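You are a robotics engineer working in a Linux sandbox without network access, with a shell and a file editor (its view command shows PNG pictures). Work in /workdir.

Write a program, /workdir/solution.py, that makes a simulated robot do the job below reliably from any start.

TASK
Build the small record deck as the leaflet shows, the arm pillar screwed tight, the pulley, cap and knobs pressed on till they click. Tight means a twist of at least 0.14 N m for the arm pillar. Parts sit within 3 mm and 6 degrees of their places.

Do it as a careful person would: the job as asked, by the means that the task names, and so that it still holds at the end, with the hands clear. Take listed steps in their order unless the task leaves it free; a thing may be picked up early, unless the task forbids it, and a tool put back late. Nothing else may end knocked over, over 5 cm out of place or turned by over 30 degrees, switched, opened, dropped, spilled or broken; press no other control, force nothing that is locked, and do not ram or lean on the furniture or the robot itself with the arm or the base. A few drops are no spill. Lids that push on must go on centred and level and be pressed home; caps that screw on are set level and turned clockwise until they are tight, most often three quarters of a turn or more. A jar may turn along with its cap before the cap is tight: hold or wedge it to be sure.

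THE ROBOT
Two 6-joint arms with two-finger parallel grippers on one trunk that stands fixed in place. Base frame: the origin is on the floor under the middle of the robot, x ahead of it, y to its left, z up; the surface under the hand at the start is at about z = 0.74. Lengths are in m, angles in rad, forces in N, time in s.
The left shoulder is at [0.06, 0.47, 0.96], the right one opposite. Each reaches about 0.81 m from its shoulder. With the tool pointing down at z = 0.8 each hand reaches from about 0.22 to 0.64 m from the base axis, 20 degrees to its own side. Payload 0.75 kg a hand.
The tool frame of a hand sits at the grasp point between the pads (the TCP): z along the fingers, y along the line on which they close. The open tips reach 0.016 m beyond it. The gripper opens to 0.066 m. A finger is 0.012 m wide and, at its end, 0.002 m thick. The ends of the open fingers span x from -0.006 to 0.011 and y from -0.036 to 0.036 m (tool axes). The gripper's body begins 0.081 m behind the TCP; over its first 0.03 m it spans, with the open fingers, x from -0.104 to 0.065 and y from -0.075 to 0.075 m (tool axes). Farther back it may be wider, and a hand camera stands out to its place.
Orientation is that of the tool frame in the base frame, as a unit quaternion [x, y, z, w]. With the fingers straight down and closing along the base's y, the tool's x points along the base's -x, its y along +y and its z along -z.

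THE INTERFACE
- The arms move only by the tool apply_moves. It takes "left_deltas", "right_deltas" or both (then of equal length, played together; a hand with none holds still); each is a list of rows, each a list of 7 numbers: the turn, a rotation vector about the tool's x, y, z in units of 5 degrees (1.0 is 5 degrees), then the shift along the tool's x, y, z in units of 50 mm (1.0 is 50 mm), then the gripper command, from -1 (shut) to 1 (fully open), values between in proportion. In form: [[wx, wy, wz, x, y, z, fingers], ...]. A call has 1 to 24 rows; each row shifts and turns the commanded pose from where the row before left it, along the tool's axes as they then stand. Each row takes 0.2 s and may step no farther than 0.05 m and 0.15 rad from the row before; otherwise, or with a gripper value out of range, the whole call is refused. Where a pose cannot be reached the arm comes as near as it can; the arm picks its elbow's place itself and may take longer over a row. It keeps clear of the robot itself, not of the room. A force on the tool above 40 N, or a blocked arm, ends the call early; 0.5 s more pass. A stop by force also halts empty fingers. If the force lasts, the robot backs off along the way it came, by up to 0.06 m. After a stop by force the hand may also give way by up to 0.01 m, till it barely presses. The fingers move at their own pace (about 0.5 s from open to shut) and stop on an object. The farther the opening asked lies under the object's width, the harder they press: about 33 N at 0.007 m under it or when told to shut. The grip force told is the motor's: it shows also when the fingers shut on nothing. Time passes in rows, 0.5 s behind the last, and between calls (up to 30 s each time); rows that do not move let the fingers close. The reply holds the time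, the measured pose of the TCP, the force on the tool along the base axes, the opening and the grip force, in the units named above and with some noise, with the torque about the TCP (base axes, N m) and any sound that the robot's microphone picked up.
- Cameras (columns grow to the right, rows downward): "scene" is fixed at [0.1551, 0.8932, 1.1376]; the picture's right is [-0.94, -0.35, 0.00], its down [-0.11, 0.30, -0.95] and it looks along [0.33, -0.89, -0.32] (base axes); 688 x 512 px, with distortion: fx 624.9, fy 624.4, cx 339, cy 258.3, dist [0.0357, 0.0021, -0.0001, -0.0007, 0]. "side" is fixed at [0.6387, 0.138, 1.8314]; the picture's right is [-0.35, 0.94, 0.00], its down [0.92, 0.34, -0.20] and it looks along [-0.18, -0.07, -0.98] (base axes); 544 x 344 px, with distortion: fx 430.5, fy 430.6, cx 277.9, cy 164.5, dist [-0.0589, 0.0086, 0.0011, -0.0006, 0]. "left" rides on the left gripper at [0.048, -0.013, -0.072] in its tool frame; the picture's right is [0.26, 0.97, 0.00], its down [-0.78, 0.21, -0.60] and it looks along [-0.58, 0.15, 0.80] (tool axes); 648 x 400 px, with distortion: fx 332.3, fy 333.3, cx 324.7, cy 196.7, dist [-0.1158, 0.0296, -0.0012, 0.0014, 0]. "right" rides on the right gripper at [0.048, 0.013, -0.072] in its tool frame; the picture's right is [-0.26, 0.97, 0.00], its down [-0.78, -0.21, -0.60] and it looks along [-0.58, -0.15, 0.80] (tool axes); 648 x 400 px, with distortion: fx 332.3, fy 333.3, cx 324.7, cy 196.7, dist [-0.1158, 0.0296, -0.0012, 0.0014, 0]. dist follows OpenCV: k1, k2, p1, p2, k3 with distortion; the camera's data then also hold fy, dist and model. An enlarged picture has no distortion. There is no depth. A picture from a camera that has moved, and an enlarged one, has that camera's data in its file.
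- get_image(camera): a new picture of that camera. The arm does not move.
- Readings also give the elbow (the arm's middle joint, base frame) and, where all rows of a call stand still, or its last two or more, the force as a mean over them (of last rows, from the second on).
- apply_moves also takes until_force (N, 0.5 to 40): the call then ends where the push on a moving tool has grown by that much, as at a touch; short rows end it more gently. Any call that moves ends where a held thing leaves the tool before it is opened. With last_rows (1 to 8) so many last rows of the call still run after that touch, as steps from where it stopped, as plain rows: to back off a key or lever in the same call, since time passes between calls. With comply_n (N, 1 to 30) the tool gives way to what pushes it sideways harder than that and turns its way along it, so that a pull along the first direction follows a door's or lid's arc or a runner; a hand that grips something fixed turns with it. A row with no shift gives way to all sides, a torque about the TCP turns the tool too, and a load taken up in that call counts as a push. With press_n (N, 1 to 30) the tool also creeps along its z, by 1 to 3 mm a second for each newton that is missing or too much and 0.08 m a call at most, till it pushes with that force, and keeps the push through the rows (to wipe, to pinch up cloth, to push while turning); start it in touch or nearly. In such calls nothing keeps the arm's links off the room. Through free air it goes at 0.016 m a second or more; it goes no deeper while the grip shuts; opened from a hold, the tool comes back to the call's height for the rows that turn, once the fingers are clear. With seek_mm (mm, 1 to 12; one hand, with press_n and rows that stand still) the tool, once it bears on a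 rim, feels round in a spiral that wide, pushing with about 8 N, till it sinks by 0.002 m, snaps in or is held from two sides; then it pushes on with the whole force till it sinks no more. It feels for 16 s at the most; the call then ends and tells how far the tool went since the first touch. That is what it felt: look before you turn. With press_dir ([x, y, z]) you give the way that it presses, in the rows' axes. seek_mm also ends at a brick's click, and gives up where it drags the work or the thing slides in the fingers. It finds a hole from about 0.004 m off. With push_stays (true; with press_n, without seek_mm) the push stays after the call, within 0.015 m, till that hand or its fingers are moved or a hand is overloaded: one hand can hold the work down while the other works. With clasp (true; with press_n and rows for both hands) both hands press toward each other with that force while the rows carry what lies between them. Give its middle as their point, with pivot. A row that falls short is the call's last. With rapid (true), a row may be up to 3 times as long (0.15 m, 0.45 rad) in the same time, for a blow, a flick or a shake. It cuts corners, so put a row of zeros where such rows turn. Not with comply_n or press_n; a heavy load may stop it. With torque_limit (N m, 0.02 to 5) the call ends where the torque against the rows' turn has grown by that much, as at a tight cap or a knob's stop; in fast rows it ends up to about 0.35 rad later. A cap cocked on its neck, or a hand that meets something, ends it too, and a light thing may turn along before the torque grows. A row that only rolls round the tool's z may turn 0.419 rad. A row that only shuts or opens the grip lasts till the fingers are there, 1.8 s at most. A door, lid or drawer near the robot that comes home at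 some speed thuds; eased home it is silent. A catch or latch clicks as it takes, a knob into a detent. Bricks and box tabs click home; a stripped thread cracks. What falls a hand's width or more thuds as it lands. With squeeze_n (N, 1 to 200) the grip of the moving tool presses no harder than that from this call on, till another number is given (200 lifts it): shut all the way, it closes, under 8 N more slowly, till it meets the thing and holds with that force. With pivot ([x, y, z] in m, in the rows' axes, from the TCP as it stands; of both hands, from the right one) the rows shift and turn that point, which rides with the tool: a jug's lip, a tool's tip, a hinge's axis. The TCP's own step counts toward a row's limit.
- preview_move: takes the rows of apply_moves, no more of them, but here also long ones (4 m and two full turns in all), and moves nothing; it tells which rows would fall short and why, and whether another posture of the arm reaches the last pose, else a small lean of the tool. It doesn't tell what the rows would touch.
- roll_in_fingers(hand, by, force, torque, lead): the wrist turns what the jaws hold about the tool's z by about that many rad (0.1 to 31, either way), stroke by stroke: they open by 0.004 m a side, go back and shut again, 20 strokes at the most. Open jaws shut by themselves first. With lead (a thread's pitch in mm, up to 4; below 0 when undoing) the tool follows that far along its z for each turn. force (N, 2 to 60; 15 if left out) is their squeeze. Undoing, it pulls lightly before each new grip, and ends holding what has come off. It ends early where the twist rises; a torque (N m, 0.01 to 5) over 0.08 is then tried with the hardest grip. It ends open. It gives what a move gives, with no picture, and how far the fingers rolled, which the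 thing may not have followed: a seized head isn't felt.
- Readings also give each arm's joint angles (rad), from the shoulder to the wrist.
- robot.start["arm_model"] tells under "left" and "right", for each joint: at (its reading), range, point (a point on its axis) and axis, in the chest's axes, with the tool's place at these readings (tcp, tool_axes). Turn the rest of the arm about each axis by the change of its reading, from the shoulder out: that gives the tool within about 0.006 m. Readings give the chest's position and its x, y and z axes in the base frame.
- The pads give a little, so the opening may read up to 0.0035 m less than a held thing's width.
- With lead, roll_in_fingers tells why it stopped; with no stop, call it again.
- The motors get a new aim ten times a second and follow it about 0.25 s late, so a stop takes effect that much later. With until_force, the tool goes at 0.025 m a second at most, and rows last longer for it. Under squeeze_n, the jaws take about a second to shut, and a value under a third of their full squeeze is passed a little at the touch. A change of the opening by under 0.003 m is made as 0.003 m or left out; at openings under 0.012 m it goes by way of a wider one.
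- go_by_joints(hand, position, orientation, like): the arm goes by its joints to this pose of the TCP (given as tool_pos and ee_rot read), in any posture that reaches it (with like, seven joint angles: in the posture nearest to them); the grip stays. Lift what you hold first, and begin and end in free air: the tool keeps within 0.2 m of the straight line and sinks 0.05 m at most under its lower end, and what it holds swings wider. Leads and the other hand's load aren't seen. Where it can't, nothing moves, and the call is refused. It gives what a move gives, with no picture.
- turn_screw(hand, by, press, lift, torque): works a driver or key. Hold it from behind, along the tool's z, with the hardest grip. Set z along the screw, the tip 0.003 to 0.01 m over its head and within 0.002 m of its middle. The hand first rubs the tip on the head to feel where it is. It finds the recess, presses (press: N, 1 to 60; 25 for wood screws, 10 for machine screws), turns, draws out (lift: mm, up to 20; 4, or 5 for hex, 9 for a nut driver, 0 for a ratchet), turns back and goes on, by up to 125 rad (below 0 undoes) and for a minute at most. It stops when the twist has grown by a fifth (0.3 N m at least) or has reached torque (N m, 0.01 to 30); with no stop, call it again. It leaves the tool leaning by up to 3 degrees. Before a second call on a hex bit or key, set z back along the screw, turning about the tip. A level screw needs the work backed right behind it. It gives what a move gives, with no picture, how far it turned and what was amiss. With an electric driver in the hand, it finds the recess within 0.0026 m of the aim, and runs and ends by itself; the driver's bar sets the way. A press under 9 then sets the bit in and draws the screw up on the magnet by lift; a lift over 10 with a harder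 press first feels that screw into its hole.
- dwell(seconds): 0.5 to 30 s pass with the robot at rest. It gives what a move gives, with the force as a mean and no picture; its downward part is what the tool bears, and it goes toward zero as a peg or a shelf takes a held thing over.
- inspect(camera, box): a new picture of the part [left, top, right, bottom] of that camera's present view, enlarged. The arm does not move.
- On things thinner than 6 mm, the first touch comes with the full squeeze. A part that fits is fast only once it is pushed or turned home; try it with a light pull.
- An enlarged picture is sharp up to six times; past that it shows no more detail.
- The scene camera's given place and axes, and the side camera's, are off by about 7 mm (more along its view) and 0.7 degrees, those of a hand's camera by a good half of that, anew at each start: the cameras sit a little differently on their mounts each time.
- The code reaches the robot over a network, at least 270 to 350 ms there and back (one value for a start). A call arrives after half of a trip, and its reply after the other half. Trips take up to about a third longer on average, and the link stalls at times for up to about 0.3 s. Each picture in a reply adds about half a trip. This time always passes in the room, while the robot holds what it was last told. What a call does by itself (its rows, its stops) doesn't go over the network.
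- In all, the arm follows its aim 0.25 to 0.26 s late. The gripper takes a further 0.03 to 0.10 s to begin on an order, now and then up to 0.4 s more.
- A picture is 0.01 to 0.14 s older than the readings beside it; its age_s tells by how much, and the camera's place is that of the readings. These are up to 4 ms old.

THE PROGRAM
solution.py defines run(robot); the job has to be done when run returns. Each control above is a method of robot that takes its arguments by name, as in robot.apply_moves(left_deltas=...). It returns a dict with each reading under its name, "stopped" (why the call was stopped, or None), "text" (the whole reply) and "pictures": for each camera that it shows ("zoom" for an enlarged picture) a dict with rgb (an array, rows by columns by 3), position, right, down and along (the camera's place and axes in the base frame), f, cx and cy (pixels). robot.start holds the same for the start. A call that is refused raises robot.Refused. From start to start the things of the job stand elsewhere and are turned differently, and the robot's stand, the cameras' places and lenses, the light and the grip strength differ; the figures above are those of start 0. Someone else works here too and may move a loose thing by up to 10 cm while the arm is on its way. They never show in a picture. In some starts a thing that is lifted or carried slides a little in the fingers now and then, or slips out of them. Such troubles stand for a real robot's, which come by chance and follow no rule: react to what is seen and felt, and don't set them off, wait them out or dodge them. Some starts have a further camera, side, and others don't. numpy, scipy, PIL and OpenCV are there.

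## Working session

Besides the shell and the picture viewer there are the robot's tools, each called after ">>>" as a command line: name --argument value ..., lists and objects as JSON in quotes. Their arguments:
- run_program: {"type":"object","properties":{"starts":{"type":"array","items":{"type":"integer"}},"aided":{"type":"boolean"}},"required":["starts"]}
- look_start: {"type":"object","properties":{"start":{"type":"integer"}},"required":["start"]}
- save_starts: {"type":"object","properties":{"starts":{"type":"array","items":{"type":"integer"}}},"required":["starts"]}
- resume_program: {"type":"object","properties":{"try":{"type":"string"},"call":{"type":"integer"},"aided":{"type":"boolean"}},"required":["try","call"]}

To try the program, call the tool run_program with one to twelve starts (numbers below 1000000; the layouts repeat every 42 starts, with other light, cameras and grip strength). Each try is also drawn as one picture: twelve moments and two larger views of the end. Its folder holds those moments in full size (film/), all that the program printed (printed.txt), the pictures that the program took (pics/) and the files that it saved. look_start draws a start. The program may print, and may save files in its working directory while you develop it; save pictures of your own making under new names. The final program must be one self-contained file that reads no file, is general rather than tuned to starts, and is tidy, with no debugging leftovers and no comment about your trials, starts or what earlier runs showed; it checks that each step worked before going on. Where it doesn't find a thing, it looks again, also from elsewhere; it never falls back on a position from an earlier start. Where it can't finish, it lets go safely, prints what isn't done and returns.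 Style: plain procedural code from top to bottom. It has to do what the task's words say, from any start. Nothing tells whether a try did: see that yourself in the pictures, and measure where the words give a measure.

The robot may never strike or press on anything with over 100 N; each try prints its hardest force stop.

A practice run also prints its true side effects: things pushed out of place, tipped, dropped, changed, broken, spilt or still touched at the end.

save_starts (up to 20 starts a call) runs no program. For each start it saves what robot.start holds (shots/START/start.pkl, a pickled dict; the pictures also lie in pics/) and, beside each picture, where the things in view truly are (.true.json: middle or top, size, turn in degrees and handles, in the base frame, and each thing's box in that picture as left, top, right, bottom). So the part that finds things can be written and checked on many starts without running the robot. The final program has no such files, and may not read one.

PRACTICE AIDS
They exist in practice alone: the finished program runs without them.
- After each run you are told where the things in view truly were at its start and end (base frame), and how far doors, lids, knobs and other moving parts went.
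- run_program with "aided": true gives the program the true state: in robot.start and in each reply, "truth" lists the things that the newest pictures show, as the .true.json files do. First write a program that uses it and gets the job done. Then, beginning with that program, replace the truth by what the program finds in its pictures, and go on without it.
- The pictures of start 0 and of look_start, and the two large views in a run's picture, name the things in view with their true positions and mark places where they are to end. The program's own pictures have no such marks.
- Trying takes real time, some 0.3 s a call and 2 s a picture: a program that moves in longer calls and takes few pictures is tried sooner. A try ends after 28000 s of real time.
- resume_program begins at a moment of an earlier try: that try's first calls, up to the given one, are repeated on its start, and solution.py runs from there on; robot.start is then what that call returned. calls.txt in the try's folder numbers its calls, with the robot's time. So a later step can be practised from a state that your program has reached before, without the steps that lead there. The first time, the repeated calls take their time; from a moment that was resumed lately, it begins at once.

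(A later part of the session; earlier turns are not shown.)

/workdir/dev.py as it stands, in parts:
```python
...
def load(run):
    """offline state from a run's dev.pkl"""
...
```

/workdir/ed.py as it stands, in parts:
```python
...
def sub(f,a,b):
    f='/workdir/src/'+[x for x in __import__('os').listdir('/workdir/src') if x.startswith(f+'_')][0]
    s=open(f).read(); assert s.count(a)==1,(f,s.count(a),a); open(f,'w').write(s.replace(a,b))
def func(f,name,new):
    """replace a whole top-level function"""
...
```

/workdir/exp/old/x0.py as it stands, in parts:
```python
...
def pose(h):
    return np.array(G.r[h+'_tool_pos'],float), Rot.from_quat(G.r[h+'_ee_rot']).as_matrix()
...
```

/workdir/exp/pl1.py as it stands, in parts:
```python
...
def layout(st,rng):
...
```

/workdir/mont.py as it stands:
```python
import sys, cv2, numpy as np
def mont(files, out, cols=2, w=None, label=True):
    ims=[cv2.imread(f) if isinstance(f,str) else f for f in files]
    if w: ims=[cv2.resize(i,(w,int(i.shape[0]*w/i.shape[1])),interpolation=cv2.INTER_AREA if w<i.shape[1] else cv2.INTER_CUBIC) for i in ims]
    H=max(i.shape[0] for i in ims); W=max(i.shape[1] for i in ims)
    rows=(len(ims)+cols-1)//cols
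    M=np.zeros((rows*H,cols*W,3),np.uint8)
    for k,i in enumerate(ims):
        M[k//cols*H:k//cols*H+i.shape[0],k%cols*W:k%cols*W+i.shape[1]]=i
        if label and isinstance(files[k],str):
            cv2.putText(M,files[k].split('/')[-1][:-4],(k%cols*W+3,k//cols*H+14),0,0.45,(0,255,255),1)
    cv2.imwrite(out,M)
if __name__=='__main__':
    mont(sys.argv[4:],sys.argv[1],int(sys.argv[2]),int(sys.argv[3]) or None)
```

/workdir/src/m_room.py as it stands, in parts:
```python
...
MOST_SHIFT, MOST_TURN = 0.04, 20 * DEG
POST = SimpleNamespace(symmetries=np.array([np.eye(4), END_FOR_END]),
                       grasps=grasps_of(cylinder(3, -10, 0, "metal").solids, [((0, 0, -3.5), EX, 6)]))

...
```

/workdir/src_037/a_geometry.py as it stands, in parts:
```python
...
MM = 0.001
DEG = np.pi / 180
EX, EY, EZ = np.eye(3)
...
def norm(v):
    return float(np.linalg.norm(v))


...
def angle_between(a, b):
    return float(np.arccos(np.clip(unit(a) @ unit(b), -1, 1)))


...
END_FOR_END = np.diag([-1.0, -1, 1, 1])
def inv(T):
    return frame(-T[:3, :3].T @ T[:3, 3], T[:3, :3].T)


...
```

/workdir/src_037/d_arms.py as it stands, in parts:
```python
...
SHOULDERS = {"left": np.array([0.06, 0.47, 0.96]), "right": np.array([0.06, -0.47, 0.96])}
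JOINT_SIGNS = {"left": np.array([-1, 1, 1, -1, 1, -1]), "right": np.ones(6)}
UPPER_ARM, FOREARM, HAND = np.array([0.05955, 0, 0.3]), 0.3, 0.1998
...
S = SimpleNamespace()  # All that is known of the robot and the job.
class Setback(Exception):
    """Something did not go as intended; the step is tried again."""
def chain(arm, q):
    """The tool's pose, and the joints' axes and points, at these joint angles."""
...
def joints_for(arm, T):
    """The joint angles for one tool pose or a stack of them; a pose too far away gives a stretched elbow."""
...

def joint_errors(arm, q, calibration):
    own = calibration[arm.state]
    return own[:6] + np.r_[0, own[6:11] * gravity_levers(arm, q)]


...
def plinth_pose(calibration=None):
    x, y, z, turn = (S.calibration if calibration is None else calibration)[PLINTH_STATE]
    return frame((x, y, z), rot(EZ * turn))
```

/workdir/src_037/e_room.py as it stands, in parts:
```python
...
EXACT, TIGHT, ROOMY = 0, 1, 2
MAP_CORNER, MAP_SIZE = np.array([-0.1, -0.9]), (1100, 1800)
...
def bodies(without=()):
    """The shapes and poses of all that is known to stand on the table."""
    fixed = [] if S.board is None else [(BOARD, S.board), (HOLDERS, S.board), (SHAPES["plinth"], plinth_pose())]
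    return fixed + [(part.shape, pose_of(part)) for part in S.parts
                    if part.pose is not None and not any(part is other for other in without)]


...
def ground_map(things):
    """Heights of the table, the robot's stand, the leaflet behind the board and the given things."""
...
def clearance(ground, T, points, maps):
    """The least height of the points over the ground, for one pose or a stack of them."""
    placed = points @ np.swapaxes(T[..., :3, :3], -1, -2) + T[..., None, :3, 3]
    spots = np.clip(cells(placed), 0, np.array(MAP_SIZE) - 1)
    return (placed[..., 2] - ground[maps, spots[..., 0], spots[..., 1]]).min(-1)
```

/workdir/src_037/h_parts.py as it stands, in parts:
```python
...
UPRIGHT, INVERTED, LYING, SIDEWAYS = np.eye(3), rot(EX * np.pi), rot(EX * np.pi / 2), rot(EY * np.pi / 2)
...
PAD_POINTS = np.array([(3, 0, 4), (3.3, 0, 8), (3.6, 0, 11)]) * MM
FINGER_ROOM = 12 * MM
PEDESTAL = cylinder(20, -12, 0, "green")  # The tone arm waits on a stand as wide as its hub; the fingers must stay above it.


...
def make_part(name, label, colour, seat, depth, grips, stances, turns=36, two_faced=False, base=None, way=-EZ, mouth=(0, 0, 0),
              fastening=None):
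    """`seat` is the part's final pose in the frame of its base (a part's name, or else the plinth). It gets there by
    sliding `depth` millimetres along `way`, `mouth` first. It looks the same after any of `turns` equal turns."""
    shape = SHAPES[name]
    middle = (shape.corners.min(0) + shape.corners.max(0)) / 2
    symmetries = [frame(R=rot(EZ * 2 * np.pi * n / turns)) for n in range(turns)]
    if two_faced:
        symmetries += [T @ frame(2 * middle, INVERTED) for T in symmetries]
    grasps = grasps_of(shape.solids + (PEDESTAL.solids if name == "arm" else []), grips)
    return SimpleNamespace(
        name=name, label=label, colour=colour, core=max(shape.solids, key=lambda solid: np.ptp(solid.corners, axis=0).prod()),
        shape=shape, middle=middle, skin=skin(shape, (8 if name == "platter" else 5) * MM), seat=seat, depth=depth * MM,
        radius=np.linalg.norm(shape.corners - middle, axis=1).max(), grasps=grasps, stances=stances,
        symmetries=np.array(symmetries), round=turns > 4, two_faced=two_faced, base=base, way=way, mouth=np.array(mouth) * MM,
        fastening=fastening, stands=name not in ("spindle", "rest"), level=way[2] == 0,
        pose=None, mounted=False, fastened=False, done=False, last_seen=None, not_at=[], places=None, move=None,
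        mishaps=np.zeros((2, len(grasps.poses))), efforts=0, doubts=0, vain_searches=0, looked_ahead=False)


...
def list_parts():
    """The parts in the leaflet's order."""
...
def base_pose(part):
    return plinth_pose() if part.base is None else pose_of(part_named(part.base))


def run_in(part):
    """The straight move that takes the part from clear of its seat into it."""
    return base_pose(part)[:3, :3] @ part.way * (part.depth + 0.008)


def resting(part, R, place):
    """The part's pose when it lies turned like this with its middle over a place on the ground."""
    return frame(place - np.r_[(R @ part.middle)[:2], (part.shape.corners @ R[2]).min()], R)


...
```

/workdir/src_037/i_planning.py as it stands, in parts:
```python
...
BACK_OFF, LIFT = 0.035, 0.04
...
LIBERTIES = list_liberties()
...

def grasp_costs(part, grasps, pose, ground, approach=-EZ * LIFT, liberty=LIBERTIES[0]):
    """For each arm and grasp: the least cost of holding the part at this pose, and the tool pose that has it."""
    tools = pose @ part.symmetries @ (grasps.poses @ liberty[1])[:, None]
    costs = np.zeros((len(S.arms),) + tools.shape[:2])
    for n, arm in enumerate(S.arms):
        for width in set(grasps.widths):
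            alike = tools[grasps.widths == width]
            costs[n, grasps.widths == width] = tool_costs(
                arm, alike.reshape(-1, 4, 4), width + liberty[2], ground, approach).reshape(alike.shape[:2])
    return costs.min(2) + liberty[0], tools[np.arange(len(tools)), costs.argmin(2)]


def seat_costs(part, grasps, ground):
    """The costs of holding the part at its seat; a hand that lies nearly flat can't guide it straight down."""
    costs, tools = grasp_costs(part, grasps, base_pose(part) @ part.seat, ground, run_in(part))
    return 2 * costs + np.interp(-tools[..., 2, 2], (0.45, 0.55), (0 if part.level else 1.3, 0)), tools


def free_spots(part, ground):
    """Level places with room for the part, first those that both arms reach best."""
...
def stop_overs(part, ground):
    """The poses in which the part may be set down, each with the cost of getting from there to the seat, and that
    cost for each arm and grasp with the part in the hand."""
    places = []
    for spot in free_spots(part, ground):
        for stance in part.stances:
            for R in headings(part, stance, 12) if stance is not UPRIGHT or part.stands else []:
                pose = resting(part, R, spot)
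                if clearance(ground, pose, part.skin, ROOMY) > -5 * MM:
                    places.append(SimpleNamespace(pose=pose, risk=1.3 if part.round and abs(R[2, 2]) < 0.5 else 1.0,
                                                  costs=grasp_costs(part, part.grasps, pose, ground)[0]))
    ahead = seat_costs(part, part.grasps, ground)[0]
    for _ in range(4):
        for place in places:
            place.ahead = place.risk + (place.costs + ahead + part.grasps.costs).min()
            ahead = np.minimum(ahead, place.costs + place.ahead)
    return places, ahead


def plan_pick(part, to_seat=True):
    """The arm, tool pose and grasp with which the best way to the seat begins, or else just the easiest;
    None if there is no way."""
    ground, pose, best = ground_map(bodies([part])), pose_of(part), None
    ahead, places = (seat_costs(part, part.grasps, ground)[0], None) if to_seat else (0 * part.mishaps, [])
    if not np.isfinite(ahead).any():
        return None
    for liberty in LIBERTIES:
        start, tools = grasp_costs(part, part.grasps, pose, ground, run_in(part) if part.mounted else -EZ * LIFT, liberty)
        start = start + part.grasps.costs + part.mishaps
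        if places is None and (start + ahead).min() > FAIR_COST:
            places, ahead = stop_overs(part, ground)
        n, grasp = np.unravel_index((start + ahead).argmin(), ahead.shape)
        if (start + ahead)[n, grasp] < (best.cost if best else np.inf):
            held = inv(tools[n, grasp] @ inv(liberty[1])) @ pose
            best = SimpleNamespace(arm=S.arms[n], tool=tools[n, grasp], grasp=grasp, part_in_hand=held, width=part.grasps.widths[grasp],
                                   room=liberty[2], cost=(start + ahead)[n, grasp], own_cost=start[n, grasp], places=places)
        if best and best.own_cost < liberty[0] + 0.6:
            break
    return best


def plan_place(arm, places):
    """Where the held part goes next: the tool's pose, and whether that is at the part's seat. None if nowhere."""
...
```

```bash
cd /workdir && cat > exp/ld.py <<'E'
from dev import *
def load_of(arm,q,m):
    T,ax,pts=chain(arm,q); out=lambda p: norm((p-arm.shoulder)[:2])
    return 0.21*np.sin(q[1]+0.078)+0.278*0+ (1.692-1.417)*out(pts[2])+ (1.417-0.514)*out(pts[3])+0.514*out(T[:3,3])+m*out(T[:3,3])
rows=[]
for f in sorted(glob.glob('/workdir/runs/0[34]*/calls.pkl')):
    calls=pickle.load(open(f,'rb')); run=f.split('/')[-2]
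    A={n:SimpleNamespace(name=n,shoulder=SHOULDERS[n]) for n in('left','right')}
    prev=None
    for i,(n,k,r) in enumerate(calls):
        if n!='apply_moves': continue
        for h in A:
            if h+'_deltas' in k and prev:
                q0=np.delete(prev[h+'_joint angles'],2)*JOINT_SIGNS[h]; q1=np.delete(r[h+'_joint angles'],2)*JOINT_SIGNS[h]
                gap=r[h+'_finger_gap']; shut=k[h+'_deltas'][0][6]==-1
                kind='platter' if shut and abs(gap-0.0365)<0.0008 else 'w40' if shut and abs(gap-0.0395)<0.001 else 'other' if shut and gap>0.004 else 'empty'
                m={'platter':0.3}.get(kind,0)
                if q1[1]-q0[1]<-0.012 and (kind=='empty' or len(k[h+'_deltas'])<12):
                    T=chain(A[h],q1)[0]; F=np.array(r[h+'_ft_force'])
                    rows.append((kind,load_of(A[h],q0,m),run,i+1,h,q0[1],q0[2],norm((T[:3,3]-A[h].shoulder)[:2]),F[2],q1[1]-q0[1],len(k[h+'_deltas']),T[2,3]))
        prev=r
for kind in('platter','w40','other','empty'):
    rs=sorted([r for r in rows if r[0]==kind],key=lambda r:-r[1]); print(kind,len(rs))
    for r in rs[:12]: print('  L %.3f %s #%d %s sh %.2f el %.2f d %.3f Fz %.1f dsh %.3f rows %d z %.3f'%r[1:])
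for kind in('platter','w40','other'):
    rs=[r for r in rows if r[0]==kind and 0.45<r[7]<0.62 and r[10] in range(6,10)]
    print(kind,np.sort([r[8] for r in rs]).round(1))
E
./py exp/ld.py
```

```text
platter 27
  L 1.378 042_start34 #335 right sh 1.14 el 0.75 d 0.700 Fz -7.5 dsh -0.014 rows 9 z 0.784
  L 1.280 037_start54 #357 left sh 0.97 el 0.68 d 0.613 Fz -5.0 dsh -0.014 rows 5 z 0.861
  L 1.226 042_start34 #265 left sh 0.90 el 1.03 d 0.584 Fz -8.3 dsh -0.016 rows 8 z 0.806
  L 1.189 042_start117 #341 left sh 0.87 el 1.45 d 0.615 Fz -8.8 dsh -0.012 rows 6 z 0.788
  L 1.184 042_start33 #343 left sh 0.91 el 1.50 d 0.618 Fz -9.2 dsh -0.014 rows 6 z 0.793
  L 1.181 042_start117 #342 left sh 0.86 el 1.46 d 0.613 Fz -8.8 dsh -0.033 rows 9 z 0.801
  L 1.179 042_start75 #300 left sh 0.90 el 1.51 d 0.619 Fz -9.8 dsh -0.037 rows 9 z 0.809
  L 1.178 042_start33 #344 left sh 0.90 el 1.51 d 0.617 Fz -9.3 dsh -0.037 rows 9 z 0.808
  L 1.167 042_start39 #421 left sh 0.79 el 1.41 d 0.598 Fz -7.4 dsh -0.024 rows 9 z 0.805
  L 1.082 037_start56 #350 left sh 0.67 el 1.54 d 0.548 Fz -8.1 dsh -0.028 rows 8 z 0.810
  L 1.062 042_start37 #212 left sh 0.69 el 1.42 d 0.496 Fz -8.5 dsh -0.027 rows 8 z 0.813
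  L 1.035 042_start35 #238 left sh 0.64 el 1.56 d 0.504 Fz -7.8 dsh -0.014 rows 6 z 0.802
w40 60
  L 1.144 037_start53 #234 right sh 1.03 el 0.86 d 0.700 Fz -3.4 dsh -0.013 rows 6 z 0.823
  L 1.143 037_start53 #235 right sh 1.02 el 0.86 d 0.697 Fz -3.5 dsh -0.032 rows 6 z 0.831
  L 1.139 042_start75 #208 right sh 1.02 el 0.90 d 0.699 Fz -4.6 dsh -0.012 rows 6 z 0.824
  L 1.137 042_start75 #209 right sh 1.00 el 0.89 d 0.695 Fz -3.4 dsh -0.028 rows 6 z 0.832
  L 1.118 037_start59 #769 right sh 0.98 el 0.65 d 0.646 Fz -2.1 dsh -0.014 rows 5 z 0.864
  L 1.082 042_start39 #327 right sh 0.91 el 1.11 d 0.662 Fz -3.2 dsh -0.016 rows 6 z 0.819
  L 1.081 042_start39 #328 right sh 0.90 el 1.10 d 0.661 Fz -2.6 dsh -0.026 rows 7 z 0.832
  L 1.075 037_start57 #821 right sh 0.99 el 0.99 d 0.600 Fz -5.5 dsh -0.021 rows 8 z 0.784
  L 1.065 037_start57 #772 right sh 0.96 el 0.98 d 0.589 Fz -5.0 dsh -0.030 rows 8 z 0.792
  L 1.047 042_start35 #805 right sh 0.92 el 1.07 d 0.582 Fz -5.0 dsh -0.023 rows 7 z 0.789
  L 1.027 036_start55 #170 left sh 0.80 el 1.18 d 0.612 Fz -2.0 dsh -0.014 rows 2 z 0.826
  L 1.022 037_start42 #854 right sh 0.85 el 1.27 d 0.607 Fz -5.3 dsh -0.028 rows 8 z 0.793
other 622
  L 1.174 042_start33 #138 right sh 1.10 el 0.76 d 0.723 Fz -4.1 dsh -0.033 rows 7 z 0.836
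  L 1.164 042_start75 #1008 left sh 1.06 el 0.77 d 0.714 Fz -3.3 dsh -0.020 rows 6 z 0.825
  L 1.161 042_start37 #598 right sh 1.02 el 0.76 d 0.718 Fz -1.4 dsh -0.033 rows 6 z 0.873
  L 1.159 042_start39 #224 left sh 1.06 el 0.80 d 0.710 Fz -3.2 dsh -0.028 rows 6 z 0.831
  L 1.156 037_start53 #302 left sh 1.05 el 0.84 d 0.715 Fz -4.6 dsh -0.014 rows 6 z 0.831
  L 1.155 042_start39 #196 left sh 1.05 el 0.83 d 0.709 Fz -4.9 dsh -0.024 rows 7 z 0.829
  L 1.154 042_start33 #970 left sh 1.06 el 0.84 d 0.709 Fz -4.1 dsh -0.016 rows 6 z 0.820
  L 1.153 037_start53 #303 left sh 1.03 el 0.85 d 0.712 Fz -3.3 dsh -0.026 rows 6 z 0.837
  L 1.152 037_start58 #503 right sh 1.21 el 0.44 d 0.635 Fz -1.0 dsh -0.291 rows 6 z 0.805
  L 1.152 042_start33 #971 left sh 1.04 el 0.84 d 0.707 Fz -2.6 dsh -0.026 rows 6 z 0.828
  L 1.151 037_start58 #456 right sh 1.21 el 0.43 d 0.632 Fz 1.6 dsh -0.290 rows 6 z 0.808
  L 1.151 037_start58 #354 right sh 1.21 el 0.43 d 0.630 Fz 1.7 dsh -0.307 rows 6 z 0.810
empty 2040
  L 1.193 042_start117 #398 left sh 1.16 el 0.68 d 0.715 Fz -4.3 dsh -0.192 rows 10 z 0.855
  L 1.189 042_start75 #324 left sh 1.17 el 0.77 d 0.717 Fz -3.7 dsh -0.174 rows 10 z 0.845
  L 1.184 042_start33 #368 left sh 1.15 el 0.81 d 0.722 Fz -4.9 dsh -0.173 rows 10 z 0.858
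  L 1.178 042_start117 #1159 left sh 1.11 el 0.72 d 0.727 Fz -2.7 dsh -0.021 rows 7 z 0.839
  L 1.178 037_start58 #802 right sh 1.14 el 0.75 d 0.699 Fz -2.9 dsh -0.150 rows 9 z 0.833
  L 1.177 042_start117 #1161 left sh 1.09 el 0.69 d 0.665 Fz -1.8 dsh -0.119 rows 8 z 0.852
  L 1.174 037_start53 #136 right sh 1.14 el 0.78 d 0.697 Fz -4.2 dsh -0.148 rows 10 z 0.829
  L 1.174 042_start75 #131 right sh 1.12 el 0.78 d 0.701 Fz -2.8 dsh -0.150 rows 10 z 0.835
  L 1.173 042_start117 #1147 left sh 1.12 el 0.77 d 0.697 Fz -2.8 dsh -0.163 rows 10 z 0.827
  L 1.172 042_start37 #561 right sh 1.09 el 0.75 d 0.698 Fz -3.0 dsh -0.159 rows 10 z 0.856
  L 1.172 042_start33 #187 right sh 1.09 el 0.76 d 0.724 Fz -3.1 dsh -0.017 rows 7 z 0.836
  L 1.171 037_start53 #891 left sh 1.10 el 0.76 d 0.696 Fz -1.4 dsh -0.170 rows 10 z 0.839
platter [-9.8 -9.6 -9.3 -9.2 -8.8 -8.8 -8.7 -8.6 -8.6 -8.5 -8.5 -8.5 -8.4 -8.3 -8.3 -8.1 -8.  -7.9 -7.8 -7.7 -7.5 -7.4 -7.4]
w40 [-7.1 -6.5 -6.3 -6.2 -5.8 -5.8 -5.8 -5.7 -5.6 -5.5 -5.4 -5.3 -5.3 -5.2 -5.2 -5.1 -5.1 -5.1 -5.1 -5.  -5.  -5.  -5.  -4.7 -4.6 -4.6 -4.5 -4.3 -4.2 -4.1 -4.1 -3.9 -3.2 -2.7]
other [-7.7 -6.7 -6.4 -5.9 -5.7 -5.6 -5.6 -5.5 -5.5 -5.5 -5.4 -5.3 -5.3 -5.2 -5.2 -5.2 -5.1 -5.1 -5.1 -5.  -5.  -5.  -4.9 -4.9 -4.9 -4.9 -4.9 -4.9 -4.8 -4.8 -4.8 -4.8 -4.8 -4.7 -4.7 -4.7 -4.7 -4.7 -4.7
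 -4.7 -4.7 -4.7 -4.7 -4.6 -4.6 -4.6 -4.6 -4.6 -4.6 -4.5 -4.5 -4.5 -4.5 -4.5 -4.4 -4.4 -4.4 -4.4 -4.4 -4.3 -4.3 -4.3 -4.3 -4.3 -4.3 -4.3 -4.3 -4.3 -4.2 -4.2 -4.2 -4.2 -4.2 -4.2 -4.1 -4.1 -4.1 -4.1
 -4.1 -4.1 -4.1 -4.  -4.  -4.  -4.  -4.  -4.  -4.  -4.  -4.  -4.  -4.  -4.  -3.9 -3.9 -3.9 -3.9 -3.9 -3.9 -3.9 -3.9 -3.8 -3.8 -3.8 -3.8 -3.8 -3.8 -3.8 -3.8 -3.8 -3.8 -3.8 -3.8 -3.8 -3.7 -3.7 -3.7
 -3.7 -3.7 -3.7 -3.7 -3.7 -3.7 -3.7 -3.7 -3.7 -3.7 -3.7 -3.7 -3.7 -3.7 -3.7 -3.6 -3.6 -3.6 -3.6 -3.6 -3.6 -3.6 -3.6 -3.6 -3.6 -3.6 -3.6 -3.6 -3.6 -3.6 -3.6 -3.5 -3.5 -3.5 -3.5 -3.5 -3.5 -3.5 -3.5
 -3.5 -3.5 -3.5 -3.5 -3.5 -3.5 -3.5 -3.5 -3.5 -3.4 -3.4 -3.4 -3.4 -3.3 -3.3 -3.3 -3.3 -3.3 -3.3 -3.3 -3.3 -3.3 -3.3 -3.2 -3.2 -3.2 -3.2 -3.2 -3.2 -3.2 -3.2 -3.2 -3.2 -3.2 -3.2 -3.2 -3.2 -3.2 -3.1
 -3.1 -3.1 -3.1 -3.1 -3.1 -3.1 -3.1 -3.1 -3.  -3.  -3.  -3.  -3.  -3.  -3.  -3.  -3.  -2.9 -2.9 -2.9 -2.9 -2.9 -2.9 -2.9 -2.9 -2.9 -2.8 -2.8 -2.8 -2.8 -2.8 -2.8 -2.8 -2.8 -2.8 -2.8 -2.7 -2.7 -2.7
 -2.7 -2.7 -2.6 -2.6 -2.6 -2.6 -2.6 -2.6 -2.5 -2.5 -2.4 -2.4 -2.4 -2.3 -2.3 -2.3 -2.2 -2.2 -2.  -2.  -1.9 -1.9 -1.9 -1.9 -1.9 -1.7 -1.7 -1.7 -1.6 -1.6 -1.4 -1.3 -1.2 -0.9 -0.7 -0.4 -0.3 -0.2 -0.1
  0.2  3.4]
```

```bash
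cd /workdir && cp -r src src_042 && cat exp/pl1.py | head -40; cat ed.py
```

```text
from dev import *
def layout(st,rng):
    th={}
    for f in glob.glob(f'/workdir/shots/{st}/pics/*.true.json'):
        for t in json.load(open(f))['things']: th[(t['name'],tuple(t['centre']))]=t
    th=list(th.values()); A=[t for t in th if t['name']=='tone arm']
    B=[t for t in th if 'board' in t['name']]
    if not B:
        R=rot(EZ*A[0]['yaw']*DEG); B=[dict(yaw=A[0]['yaw'],centre=np.array(A[0]['centre'])-R@(0.195,0.038,0))]
    B=B[0]; P=[t for t in th if t['name']=='deck plinth'][0]
    S.board=frame(np.r_[B['centre'][:2],0.75],rot(EZ*B['yaw']*DEG)); S.calibration=S.calibration*0
    S.calibration[PLINTH_STATE]=*P['centre'][:2],0.75+PLINTH_TOP,P['yaw']*DEG
    for p in S.parts: p.pose=None; p.mounted=False
    for t in th:
        n=NAMES.get(t['name'])
        if n in(None,'plinth'): continue
        p=[p for p in S.parts if p.name==n and p.pose is None][0]; T=true_pose(t)
        if t['tilt']:
            c=carry(inv(S.board),t['centre'])
            if t['tilt']>60 and n=='pillar': R=rot(EZ*rng.uniform(0,6.3))@rot(EX*t['tilt']*DEG)
            else:
                out=S.board[:3,:3]@(EX*np.sign(c[0]) if abs(c[0])-.39>abs(c[1])-.16 else EY*np.sign(c[1])); R=rot(np.cross(EZ,out)*t['tilt']*DEG)@T[:3,:3]
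            T=frame(t['centre']-R@p.middle,R)
        p.pose=T
if __name__=='__main__':
    load('012_start2'); t0=time.time(); S.parts=list_parts()
    for st in map(int,sys.argv[1:]):
        layout(st,np.random.default_rng(st)); out=[]; t0=time.time()
        for p in S.parts:
            s=''
            for k in range(6):
                if p.pose is None: s+='?'; break
                m=plan_pick(p)
                if m is None:
                    g=ground_map(bodies([p])); s+='FAIL'+('-seat' if not np.isfinite(seat_costs(p,p.grasps,g)[0]).any() else ''); break
                s+='%s%d'%(m.arm.name[0].upper(),round(angle_between(p.grasps.poses[m.grasp][:3,2],-EZ)/DEG))+('(%.1f)'%m.own_cost if m.own_cost>0.6 else '')
                a=m.arm; a.held=p; a.grasp=inv(p.grasps.poses[m.grasp]); a.gap=m.width; p.pose=None
                r=plan_place(a,m.places); a.held=None
                if r is None: s+='NOPLACE'; break
                if r[1]: break
import re
def sub(f,a,b):
    f='/workdir/src/'+[x for x in __import__('os').listdir('/workdir/src') if x.startswith(f+'_')][0]
    s=open(f).read(); assert s.count(a)==1,(f,s.count(a),a); open(f,'w').write(s.replace(a,b))
def func(f,name,new):
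    """replace a whole top-level function"""
    f='/workdir/src/'+[x for x in __import__('os').listdir('/workdir/src') if x.startswith(f+'_')][0]
    s=open(f).read(); m=re.search(r'^def %s\(.*?(?=\n\n\n|\Z)'%name,s,re.S|re.M); assert m,name
    end=m.end()
    if not new: end=min(len(s),end+3)
    out=s[:m.start()]+new.strip('\n')+s[end:]
    open(f,'w').write(out.rstrip('\n')+'\n')
```

```bash
cd /workdir && cat > tmp/e.py <<'E'
from ed import *
sub('d','''def joint_errors(arm, q, calibration):''','''def overload(arm, T, mass):
    """By how many kg m the arm and a mass in its hand bear on the shoulder more than its motor raises with ease,
    for one tool pose or a stack of them. At 0.1 it can only hold the arm or lower it."""
    q = joints_for(arm, T)
    elbow = UPPER_ARM[0] * np.cos(q[..., 1]) + UPPER_ARM[2] * np.sin(q[..., 1])
    wrist, hand = elbow + FOREARM * np.sin(q[..., 1] + q[..., 2]), np.linalg.norm((T[..., :3, 3] - arm.shoulder)[..., :2], axis=-1)
    return np.clip(0.925 * elbow + 0.903 * wrist + (0.514 + mass) * hand - 1.15, 0, None)


def joint_errors(arm, q, calibration):''')
sub('h','''        fastening=fastening, stands=name not in ("spindle", "rest"), level=way[2] == 0,
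''','''        fastening=fastening, stands=name not in ("spindle", "rest"), level=way[2] == 0, mass=MASSES.get(name, 0),
''')
sub('h','''FINGER_ROOM = 12 * MM
''','''FINGER_ROOM = 12 * MM
MASSES = {"platter": 0.3, "weight": 0.1}  # kg; the other parts are too light to matter.
''')
sub('m','''POST = SimpleNamespace(symmetries=np.array([np.eye(4), END_FOR_END]),
''','''POST = SimpleNamespace(symmetries=np.array([np.eye(4), END_FOR_END]), mass=0,
''')
sub('i','''def grasp_costs(part, grasps, pose, ground, approach=-EZ * LIFT, liberty=LIBERTIES[0]):''',
'''def grasp_costs(part, grasps, pose, ground, approach=-EZ * LIFT, liberty=LIBERTIES[0], lifted=True):''')
sub('i','''                arm, alike.reshape(-1, 4, 4), width + liberty[2], ground, approach).reshape(alike.shape[:2])
''','''                arm, alike.reshape(-1, 4, 4), width + liberty[2], ground, approach).reshape(alike.shape[:2])
        if part.mass:
            excess = overload(arm, tools, part.mass)
            costs[n] += excess + lifted * (excess / 0.06) ** 2
''')
sub('i','''base_pose(part) @ part.seat, ground, run_in(part))
''','''base_pose(part) @ part.seat, ground, run_in(part), lifted=False)
''')
E
PYTHONPATH=. python3 tmp/e.py && cat > exp/pl5.py <<'E'
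from dev import *
exec(open('/workdir/exp/pl1.py').read().split("if __name__")[0])
load('012_start2')
def L(a,T,m): return overload(a,T,m+1)+1.15-norm((T[:3,3]-a.shoulder)[:2])
for st in map(int,sys.argv[1:]):
  line=[]
  for use in (0,1):
    S.parts=list_parts(); layout(st,np.random.default_rng(st)); S.first_plinth=plinth_pose(); out=[]
    for p in S.parts:
        if p.mass and p.pose is not None:
            mass=p.mass; p.mass*=use; s=''
            for k in range(5):
                m=plan_pick(p)
                if m is None: s+='NONE'; break
                s+='%s%d(%.2f)'%(m.arm.name[0].upper(),round(angle_between(p.grasps.poses[m.grasp][:3,2],-EZ)/DEG),L(m.arm,m.tool,mass))
                a=m.arm; a.held=p; a.grasp=inv(p.grasps.poses[m.grasp]); a.gap=m.width; p.pose=None
                r=plan_place(a,m.places); a.held=None
                if r is None: s+='NOPLACE'; break
                s+='>%.2f '%L(a,r[0],mass)
                if r[1]: break
                p.pose=r[0]@a.grasp
            out.append(s)
        p.pose=inv(plinth_pose())@base_pose(p)@p.seat; p.mounted=True
    line.append(' | '.join(out))
  print(st,line[0],'' if line[0]==line[1] else '  ==>  '+line[1],flush=True)
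E
(./py exp/pl5.py $(seq 0 20) > tmp/p5a.txt 2>&1 & ./py exp/pl5.py $(seq 21 41) > tmp/p5b.txt 2>&1; wait; cat tmp/p5a.txt tmp/p5b.txt)
```

```text
0 L25(0.97)>1.31  | R25(1.09)>1.16    ==>  L32(0.96)>1.28  | R25(1.09)>1.16 
1 L18(0.93)>1.27  | R18(1.02)>1.16    ==>  L32(0.93)>1.21  | R18(1.02)>1.16 
2 L38(0.88)>1.35  | R0(1.06)>0.92  
3 L18(1.12)>1.30  | R10(1.12)>1.17    ==>  L32(1.10)>1.23  | R18(1.08)>1.12 
4 L32(1.13)>1.33  | R25(1.10)>1.15    ==>  L38(1.12)>1.30  | R25(1.10)>1.15 
5 L18(1.01)>1.30  | R10(1.13)>1.17    ==>  L32(0.99)>1.23  | R18(1.10)>1.12 
6 L38(1.24)>1.36  | R18(1.15)>1.12    ==>  L54(1.18)>1.33  | R25(1.14)>1.09 
7 L25(1.01)>1.28  | R10(0.92)>1.12    ==>  L32(1.01)>1.25  | R10(0.92)>1.12 
8 L32(1.08)>1.30  | R10(0.86)>1.08  
9 L25(1.01)>1.28  | R0(1.04)>1.07    ==>  L32(1.00)>1.25  | R0(1.04)>1.07 
10 L18(1.10)>1.28  | R10(0.98)>1.16    ==>  L32(1.09)>1.21  | R10(0.98)>1.16 
11 L45(1.16)>1.36  | R38(0.86)>1.19    ==>  L45(1.03)>1.36  | R38(0.86)>1.19 
12 L10(0.99)>1.28  | R25(1.01)>1.17    ==>  L25(0.95)>1.20  | R25(1.01)>1.17 
13 L32(0.96)>1.30  | R10(0.98)>1.15  
14 L18(1.11)>1.29  | R32(1.06)>1.20    ==>  L32(1.09)>1.23  | R38(1.06)>1.18 
15 L18(1.04)>1.30  | R10(1.13)>1.17    ==>  L32(1.02)>1.23  | R18(1.09)>1.12 
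16 L0(1.04)>1.23  | R38(0.97)>1.19    ==>  L18(0.96)>1.13  | R38(0.97)>1.19 
17 L10(0.96)>1.26  | R25(1.06)>1.17    ==>  L25(0.93)>1.18  | R25(1.06)>1.17 
18 L18(0.96)>1.26  | R18(0.89)>1.14    ==>  L32(0.95)>1.19  | R18(0.89)>1.14 
19 L45(1.18)>1.38  | R18(1.15)>1.09    ==>  L45(1.15)>1.38  | R18(1.15)>1.09 
20 L18(1.04)>1.30  | R10(0.76)>1.17    ==>  L32(1.02)>1.23  | R18(0.76)>1.12 
21 L45(0.99)>1.36  | R0(1.12)>1.07  
22 L10(0.97)>1.26  | R18(0.79)>1.13    ==>  L25(0.94)>1.18  | R18(0.79)>1.13 
23 L45(1.04)>1.37  | R0(1.08)>1.04  
24 L25(1.07)>1.33  | R10(1.04)>1.16    ==>  L32(1.07)>1.29  | R10(1.04)>1.16 
25 L32(1.09)>1.30  | R25(1.13)>1.19    ==>  L32(1.09)>1.30  | R32(1.11)>1.15 
26 L48(1.18)>1.37  | R32(0.83)>1.17    ==>  L54(1.16)>1.37  | R32(0.83)>1.17 
27 L45(1.00)>1.35  | R0(1.02)>1.12  
28 L10(0.97)>1.28  | R45(0.80)>1.23    ==>  L25(0.94)>1.20  | R45(0.80)>1.23 
29 L10(1.03)>1.26  | R25(0.96)>1.17    ==>  L25(0.99)>1.18  | R25(0.96)>1.17 
30 L32(0.88)>1.33  | R0(0.83)>1.02    ==>  L38(0.87)>1.31  | R0(0.83)>1.02 
31 L48(1.09)>1.40  | R10(0.97)>1.10  
32 L25(0.99)>1.30  | R18(1.09)>1.14    ==>  L32(1.00)>1.26  | R18(1.09)>1.14 
33 L54(1.19)>1.41  | R38(0.98)>1.20    ==>  L54(1.17)>1.41  | R38(0.98)>1.20 
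34 L10(1.23)>1.16 R25(1.30)>1.16  | R10(1.11)>1.12    ==>  L25(1.16)>1.10 R54(1.22)>1.11  | R10(1.11)>1.12 
35 L10(1.05)>1.27  | R10(1.11)>1.08    ==>  L25(1.00)>1.19  | R10(1.11)>1.08 
36 L10(1.04)>1.20  | R25(1.03)>1.20    ==>  L18(1.00)>1.16  | R32(1.02)>1.16 
37 L0(1.08)>1.21  | R10(0.90)>1.16    ==>  L10(1.03)>1.15  | R10(0.90)>1.16 
38 L18(1.11)>1.30  | R10(1.02)>1.17    ==>  L32(1.08)>1.23  | R18(0.98)>1.12 
39 L38(1.18)>1.38  | R18(0.96)>1.14    ==>  L45(1.16)>1.35  | R18(0.96)>1.14 
40 L18(0.97)>1.28  | R10(0.75)>1.17    ==>  L32(0.96)>1.22  | R18(0.75)>1.12 
41 L10(0.78)>1.20  | R18(0.78)>1.13    ==>  L18(0.78)>1.16  | R18(0.78)>1.13 
```

```bash
cd /workdir && cat > tmp/e.py <<'E'
from ed import *
sub('i',''', liberty=LIBERTIES[0], lifted=True):''',''', liberty=LIBERTIES[0]):''')
sub('i','''        if part.mass:
            excess = overload(arm, tools, part.mass)
            costs[n] += excess + lifted * (excess / 0.06) ** 2
''','''        costs[n] += overload(arm, tools, part.mass) if part.mass else 0
''')
sub('i',''', run_in(part), lifted=False)''',''', run_in(part))''')
sub('i','''def seat_costs(''','''def lifting_costs(part, tools):
    """For each arm and grasp: what speaks against raising the part from these tool poses."""
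    return (part.mass > 0) * np.array([overload(arm, own, part.mass) / 0.06 for arm, own in zip(S.arms, tools)]) ** 2


def seat_costs(''')
sub('i','''                    places.append(SimpleNamespace(pose=pose, risk=1.3 if part.round and abs(R[2, 2]) < 0.5 else 1.0,
                                                  costs=grasp_costs(part, part.grasps, pose, ground)[0]))
''','''                    costs, tools = grasp_costs(part, part.grasps, pose, ground)
                    places.append(SimpleNamespace(pose=pose, costs=costs, lifting=lifting_costs(part, tools),
                                                  risk=1.3 if part.round and abs(R[2, 2]) < 0.5 else 1.0))
''')
sub('i','''(place.costs + ahead + part.grasps.costs).min()''','''(place.costs + place.lifting + ahead + part.grasps.costs).min()''')
sub('i','''start = start + part.grasps.costs + part.mishaps''','''start = start + lifting_costs(part, tools) + part.grasps.costs + part.mishaps''')
E
PYTHONPATH=. python3 tmp/e.py && (./py exp/pl5.py 6 11 19 26 > tmp/p5a.txt 2>&1 & ./py exp/pl5.py 33 34 39 3 > tmp/p5b.txt 2>&1; wait; cat tmp/p5a.txt tmp/p5b.txt)
```

```text
6 L38(1.24)>1.36  | R18(1.15)>1.12    ==>  L54(1.18)>1.33  | R25(1.14)>1.09 
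11 L45(1.16)>1.36  | R38(0.86)>1.19    ==>  L45(1.03)>1.36  | R38(0.86)>1.19 
19 L45(1.18)>1.38  | R18(1.15)>1.09    ==>  L45(1.15)>1.38  | R18(1.15)>1.09 
26 L48(1.18)>1.37  | R32(0.83)>1.17    ==>  L54(1.16)>1.37  | R32(0.83)>1.17 
33 L54(1.19)>1.41  | R38(0.98)>1.20    ==>  L54(1.17)>1.41  | R38(0.98)>1.20 
34 L10(1.23)>1.16 R25(1.30)>1.16  | R10(1.11)>1.12    ==>  L25(1.16)>1.10 R54(1.23)>1.11  | R10(1.11)>1.12 
39 L38(1.18)>1.38  | R18(0.96)>1.14    ==>  L45(1.16)>1.35  | R18(0.96)>1.14 
3 L18(1.12)>1.30  | R10(1.12)>1.17    ==>  L32(1.10)>1.23  | R18(1.08)>1.12 
```

```bash
cd /workdir && cat > tmp/t.py <<'E'
from dev import *
exec(open('/workdir/exp/pl1.py').read().split("if __name__")[0])
load('012_start2'); S.parts=list_parts(); layout(34,np.random.default_rng(34))
for p in S.parts[:3]: p.pose=inv(plinth_pose())@base_pose(p)@p.seat; p.mounted=True
p=S.parts[3]; print(p.radius,[ (s.corners.min(0),s.corners.max(0)) for s in p.shape.solids]); g=ground_map(bodies([p]))
for s in free_spots(p,g): print(s, clearance(g,resting(p,UPRIGHT,s),p.skin,ROOMY), [norm((s-a.shoulder)[:2]) for a in S.arms])
places,ahead=stop_overs(p,g)
for pl in places: print(pl.pose[:3,3],pl.ahead,pl.costs.min(1),(pl.costs+pl.lifting).min(1))
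E
./py tmp/t.py
```

```text
0.08668333173107735 [(array([-0.085, -0.085,  0.   ]), array([0.085, 0.085, 0.02 ])), (array([-0.083, -0.083,  0.02 ]), array([0.083, 0.083, 0.022])), (array([-0.018, -0.018,  0.022]), array([0.018, 0.018, 0.034]))]
[0.436 0.004 0.75 ] -0.04000002145767212 [0.5987754169970574, 0.6050223136381004]
[0.492 0.004 0.75 ] -0.05199998617172241 [0.6354368576027046, 0.6413267497929585]
[0.436 0.06  0.75 ] -0.0040000081062316895 [0.5563056713714143, 0.64982766946322]
[0.548 0.004 0.75 ] -0.04000002145767212 [0.6747592163134936, 0.6803087534347916]
[0.436 0.124 0.75 ] -0.026000022888183594 [0.5109716234782514, 0.703002133709422]
[ 0.556 -0.476  0.75 ] -0.05500000715255737 [1.068144185023726, 0.49603628899506946]
[0.492 0.18  0.75 ] -0.026000022888183594 [0.520311445194126, 0.7804639645749187]
[ 0.476 -0.156  0.786] -0.02400000238418576 [0.7516195846304167, 0.5212024558652809]
[0.436 0.06  0.75 ] 4.164235641324937 [0.014 0.161] [0.014 1.474]
```

```bash
cd /workdir && cat > tmp/e.py <<'E'
from ed import *
func('i','free_spots','''
def free_spots(part, ground):
    """Level places with room for the part, first those that both arms reach best. A wide part may overhang an edge."""
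    spots = []
    for height in (S.board[2, 3], plinth_pose()[2, 3]):
        level, clear = (cv2.distanceTransform((rise < 0.7 * MM).astype(np.uint8), cv2.DIST_L2, 5) * MM
                        for rise in (np.abs(ground[EXACT] - height), ground[EXACT] - height))
        grid = np.argwhere(level[::8, ::8] > min(part.radius, 0.04) + 0.008) * 8
        cramped = part.round * (clear[tuple(grid.T)] < part.radius + 0.008)
        spots.append(np.c_[grid * MM + MAP_CORNER, np.full(len(grid), height), 2 * cramped - 1.5 * np.minimum(level[tuple(grid.T)], 0.07)])
    spots, chosen = np.vstack(spots), []
    if not len(spots):
        raise Setback("there is no room to put it down")
    distances = np.array([np.linalg.norm(spots[:, :2] - arm.shoulder[:2], axis=1) for arm in S.arms])
    for unease in [distances.max(0)] * 4 + [np.abs(own - 0.5) for own in distances] * 2:
        unease = unease + spots[:, 3]
        for spot in chosen:
            unease = unease + (np.linalg.norm(spots[:, :3] - spot, axis=1) < 0.05)
        chosen.append(spots[unease.argmin(), :3])
    return chosen
''')
E
PYTHONPATH=. python3 tmp/e.py && ./py tmp/t.py; ./py exp/pl5.py 34
```

```text
0.08668333173107735 [(array([-0.085, -0.085,  0.   ]), array([0.085, 0.085, 0.02 ])), (array([-0.083, -0.083,  0.02 ]), array([0.083, 0.083, 0.022])), (array([-0.018, -0.018,  0.022]), array([0.018, 0.018, 0.034]))]
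[0.436 0.036 0.75 ] -0.0040000081062316895 [0.574222953215909, 0.6304062182434435]
[0.5   0.028 0.75 ] -0.0040000081062316895 [0.6236697844212111, 0.6645329186729578]
[0.436 0.092 0.75 ] -0.0040000081062316895 [0.5331603886261619, 0.6761804492885016]
[0.484 0.076 0.75 ] -0.0040000081062316895 [0.5788022114677863, 0.6912973311101381]
[0.516 0.172 0.75 ] -0.0040000081062316895 [0.5447384693593798, 0.7874642849044012]
[0.556 0.028 0.75 ] -0.0040000081062316895 [0.6643643578639661, 0.702865563248051]
[0.5   0.124 0.75 ] -0.0040000081062316895 [0.5597463711360708, 0.7392130951221034]
[0.54  0.076 0.75 ] -0.0040000081062316895 [0.6209959742220558, 0.726991059092201]
[0.436 0.036 0.75 ] 2.4179965185517434 [0.027 0.131] [0.028 0.39 ]
[0.5   0.028 0.75 ] 3.991798658008947 [0.118 0.199] [0.269 2.236]
[0.436 0.092 0.75 ] 3.6294753502491224 [0.006 0.239] [0.006 4.483]
[0.484 0.076 0.75 ] 3.6415022887927493 [0.026 0.287] [0.026 6.085]
[0.516 0.172 0.75 ] 3.6285194264786806 [0.005   inf] [0.005   inf]
[0.556 0.028 0.75 ] 6.254758967977069 [0.199 0.378] [2.477 8.724]
[0.5   0.124 0.75 ] 3.6277731680400356 [0.013   inf] [0.013   inf]
[0.54  0.076 0.75 ] 4.026731399477146 [0.109 0.541] [ 0.32  12.536]
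34 L10(1.23)>1.20 R18(1.29)>1.20  | R10(1.11)>1.12    ==>  L25(1.16)>1.13 R54(1.20)>1.11  | R10(1.11)>1.12 
```

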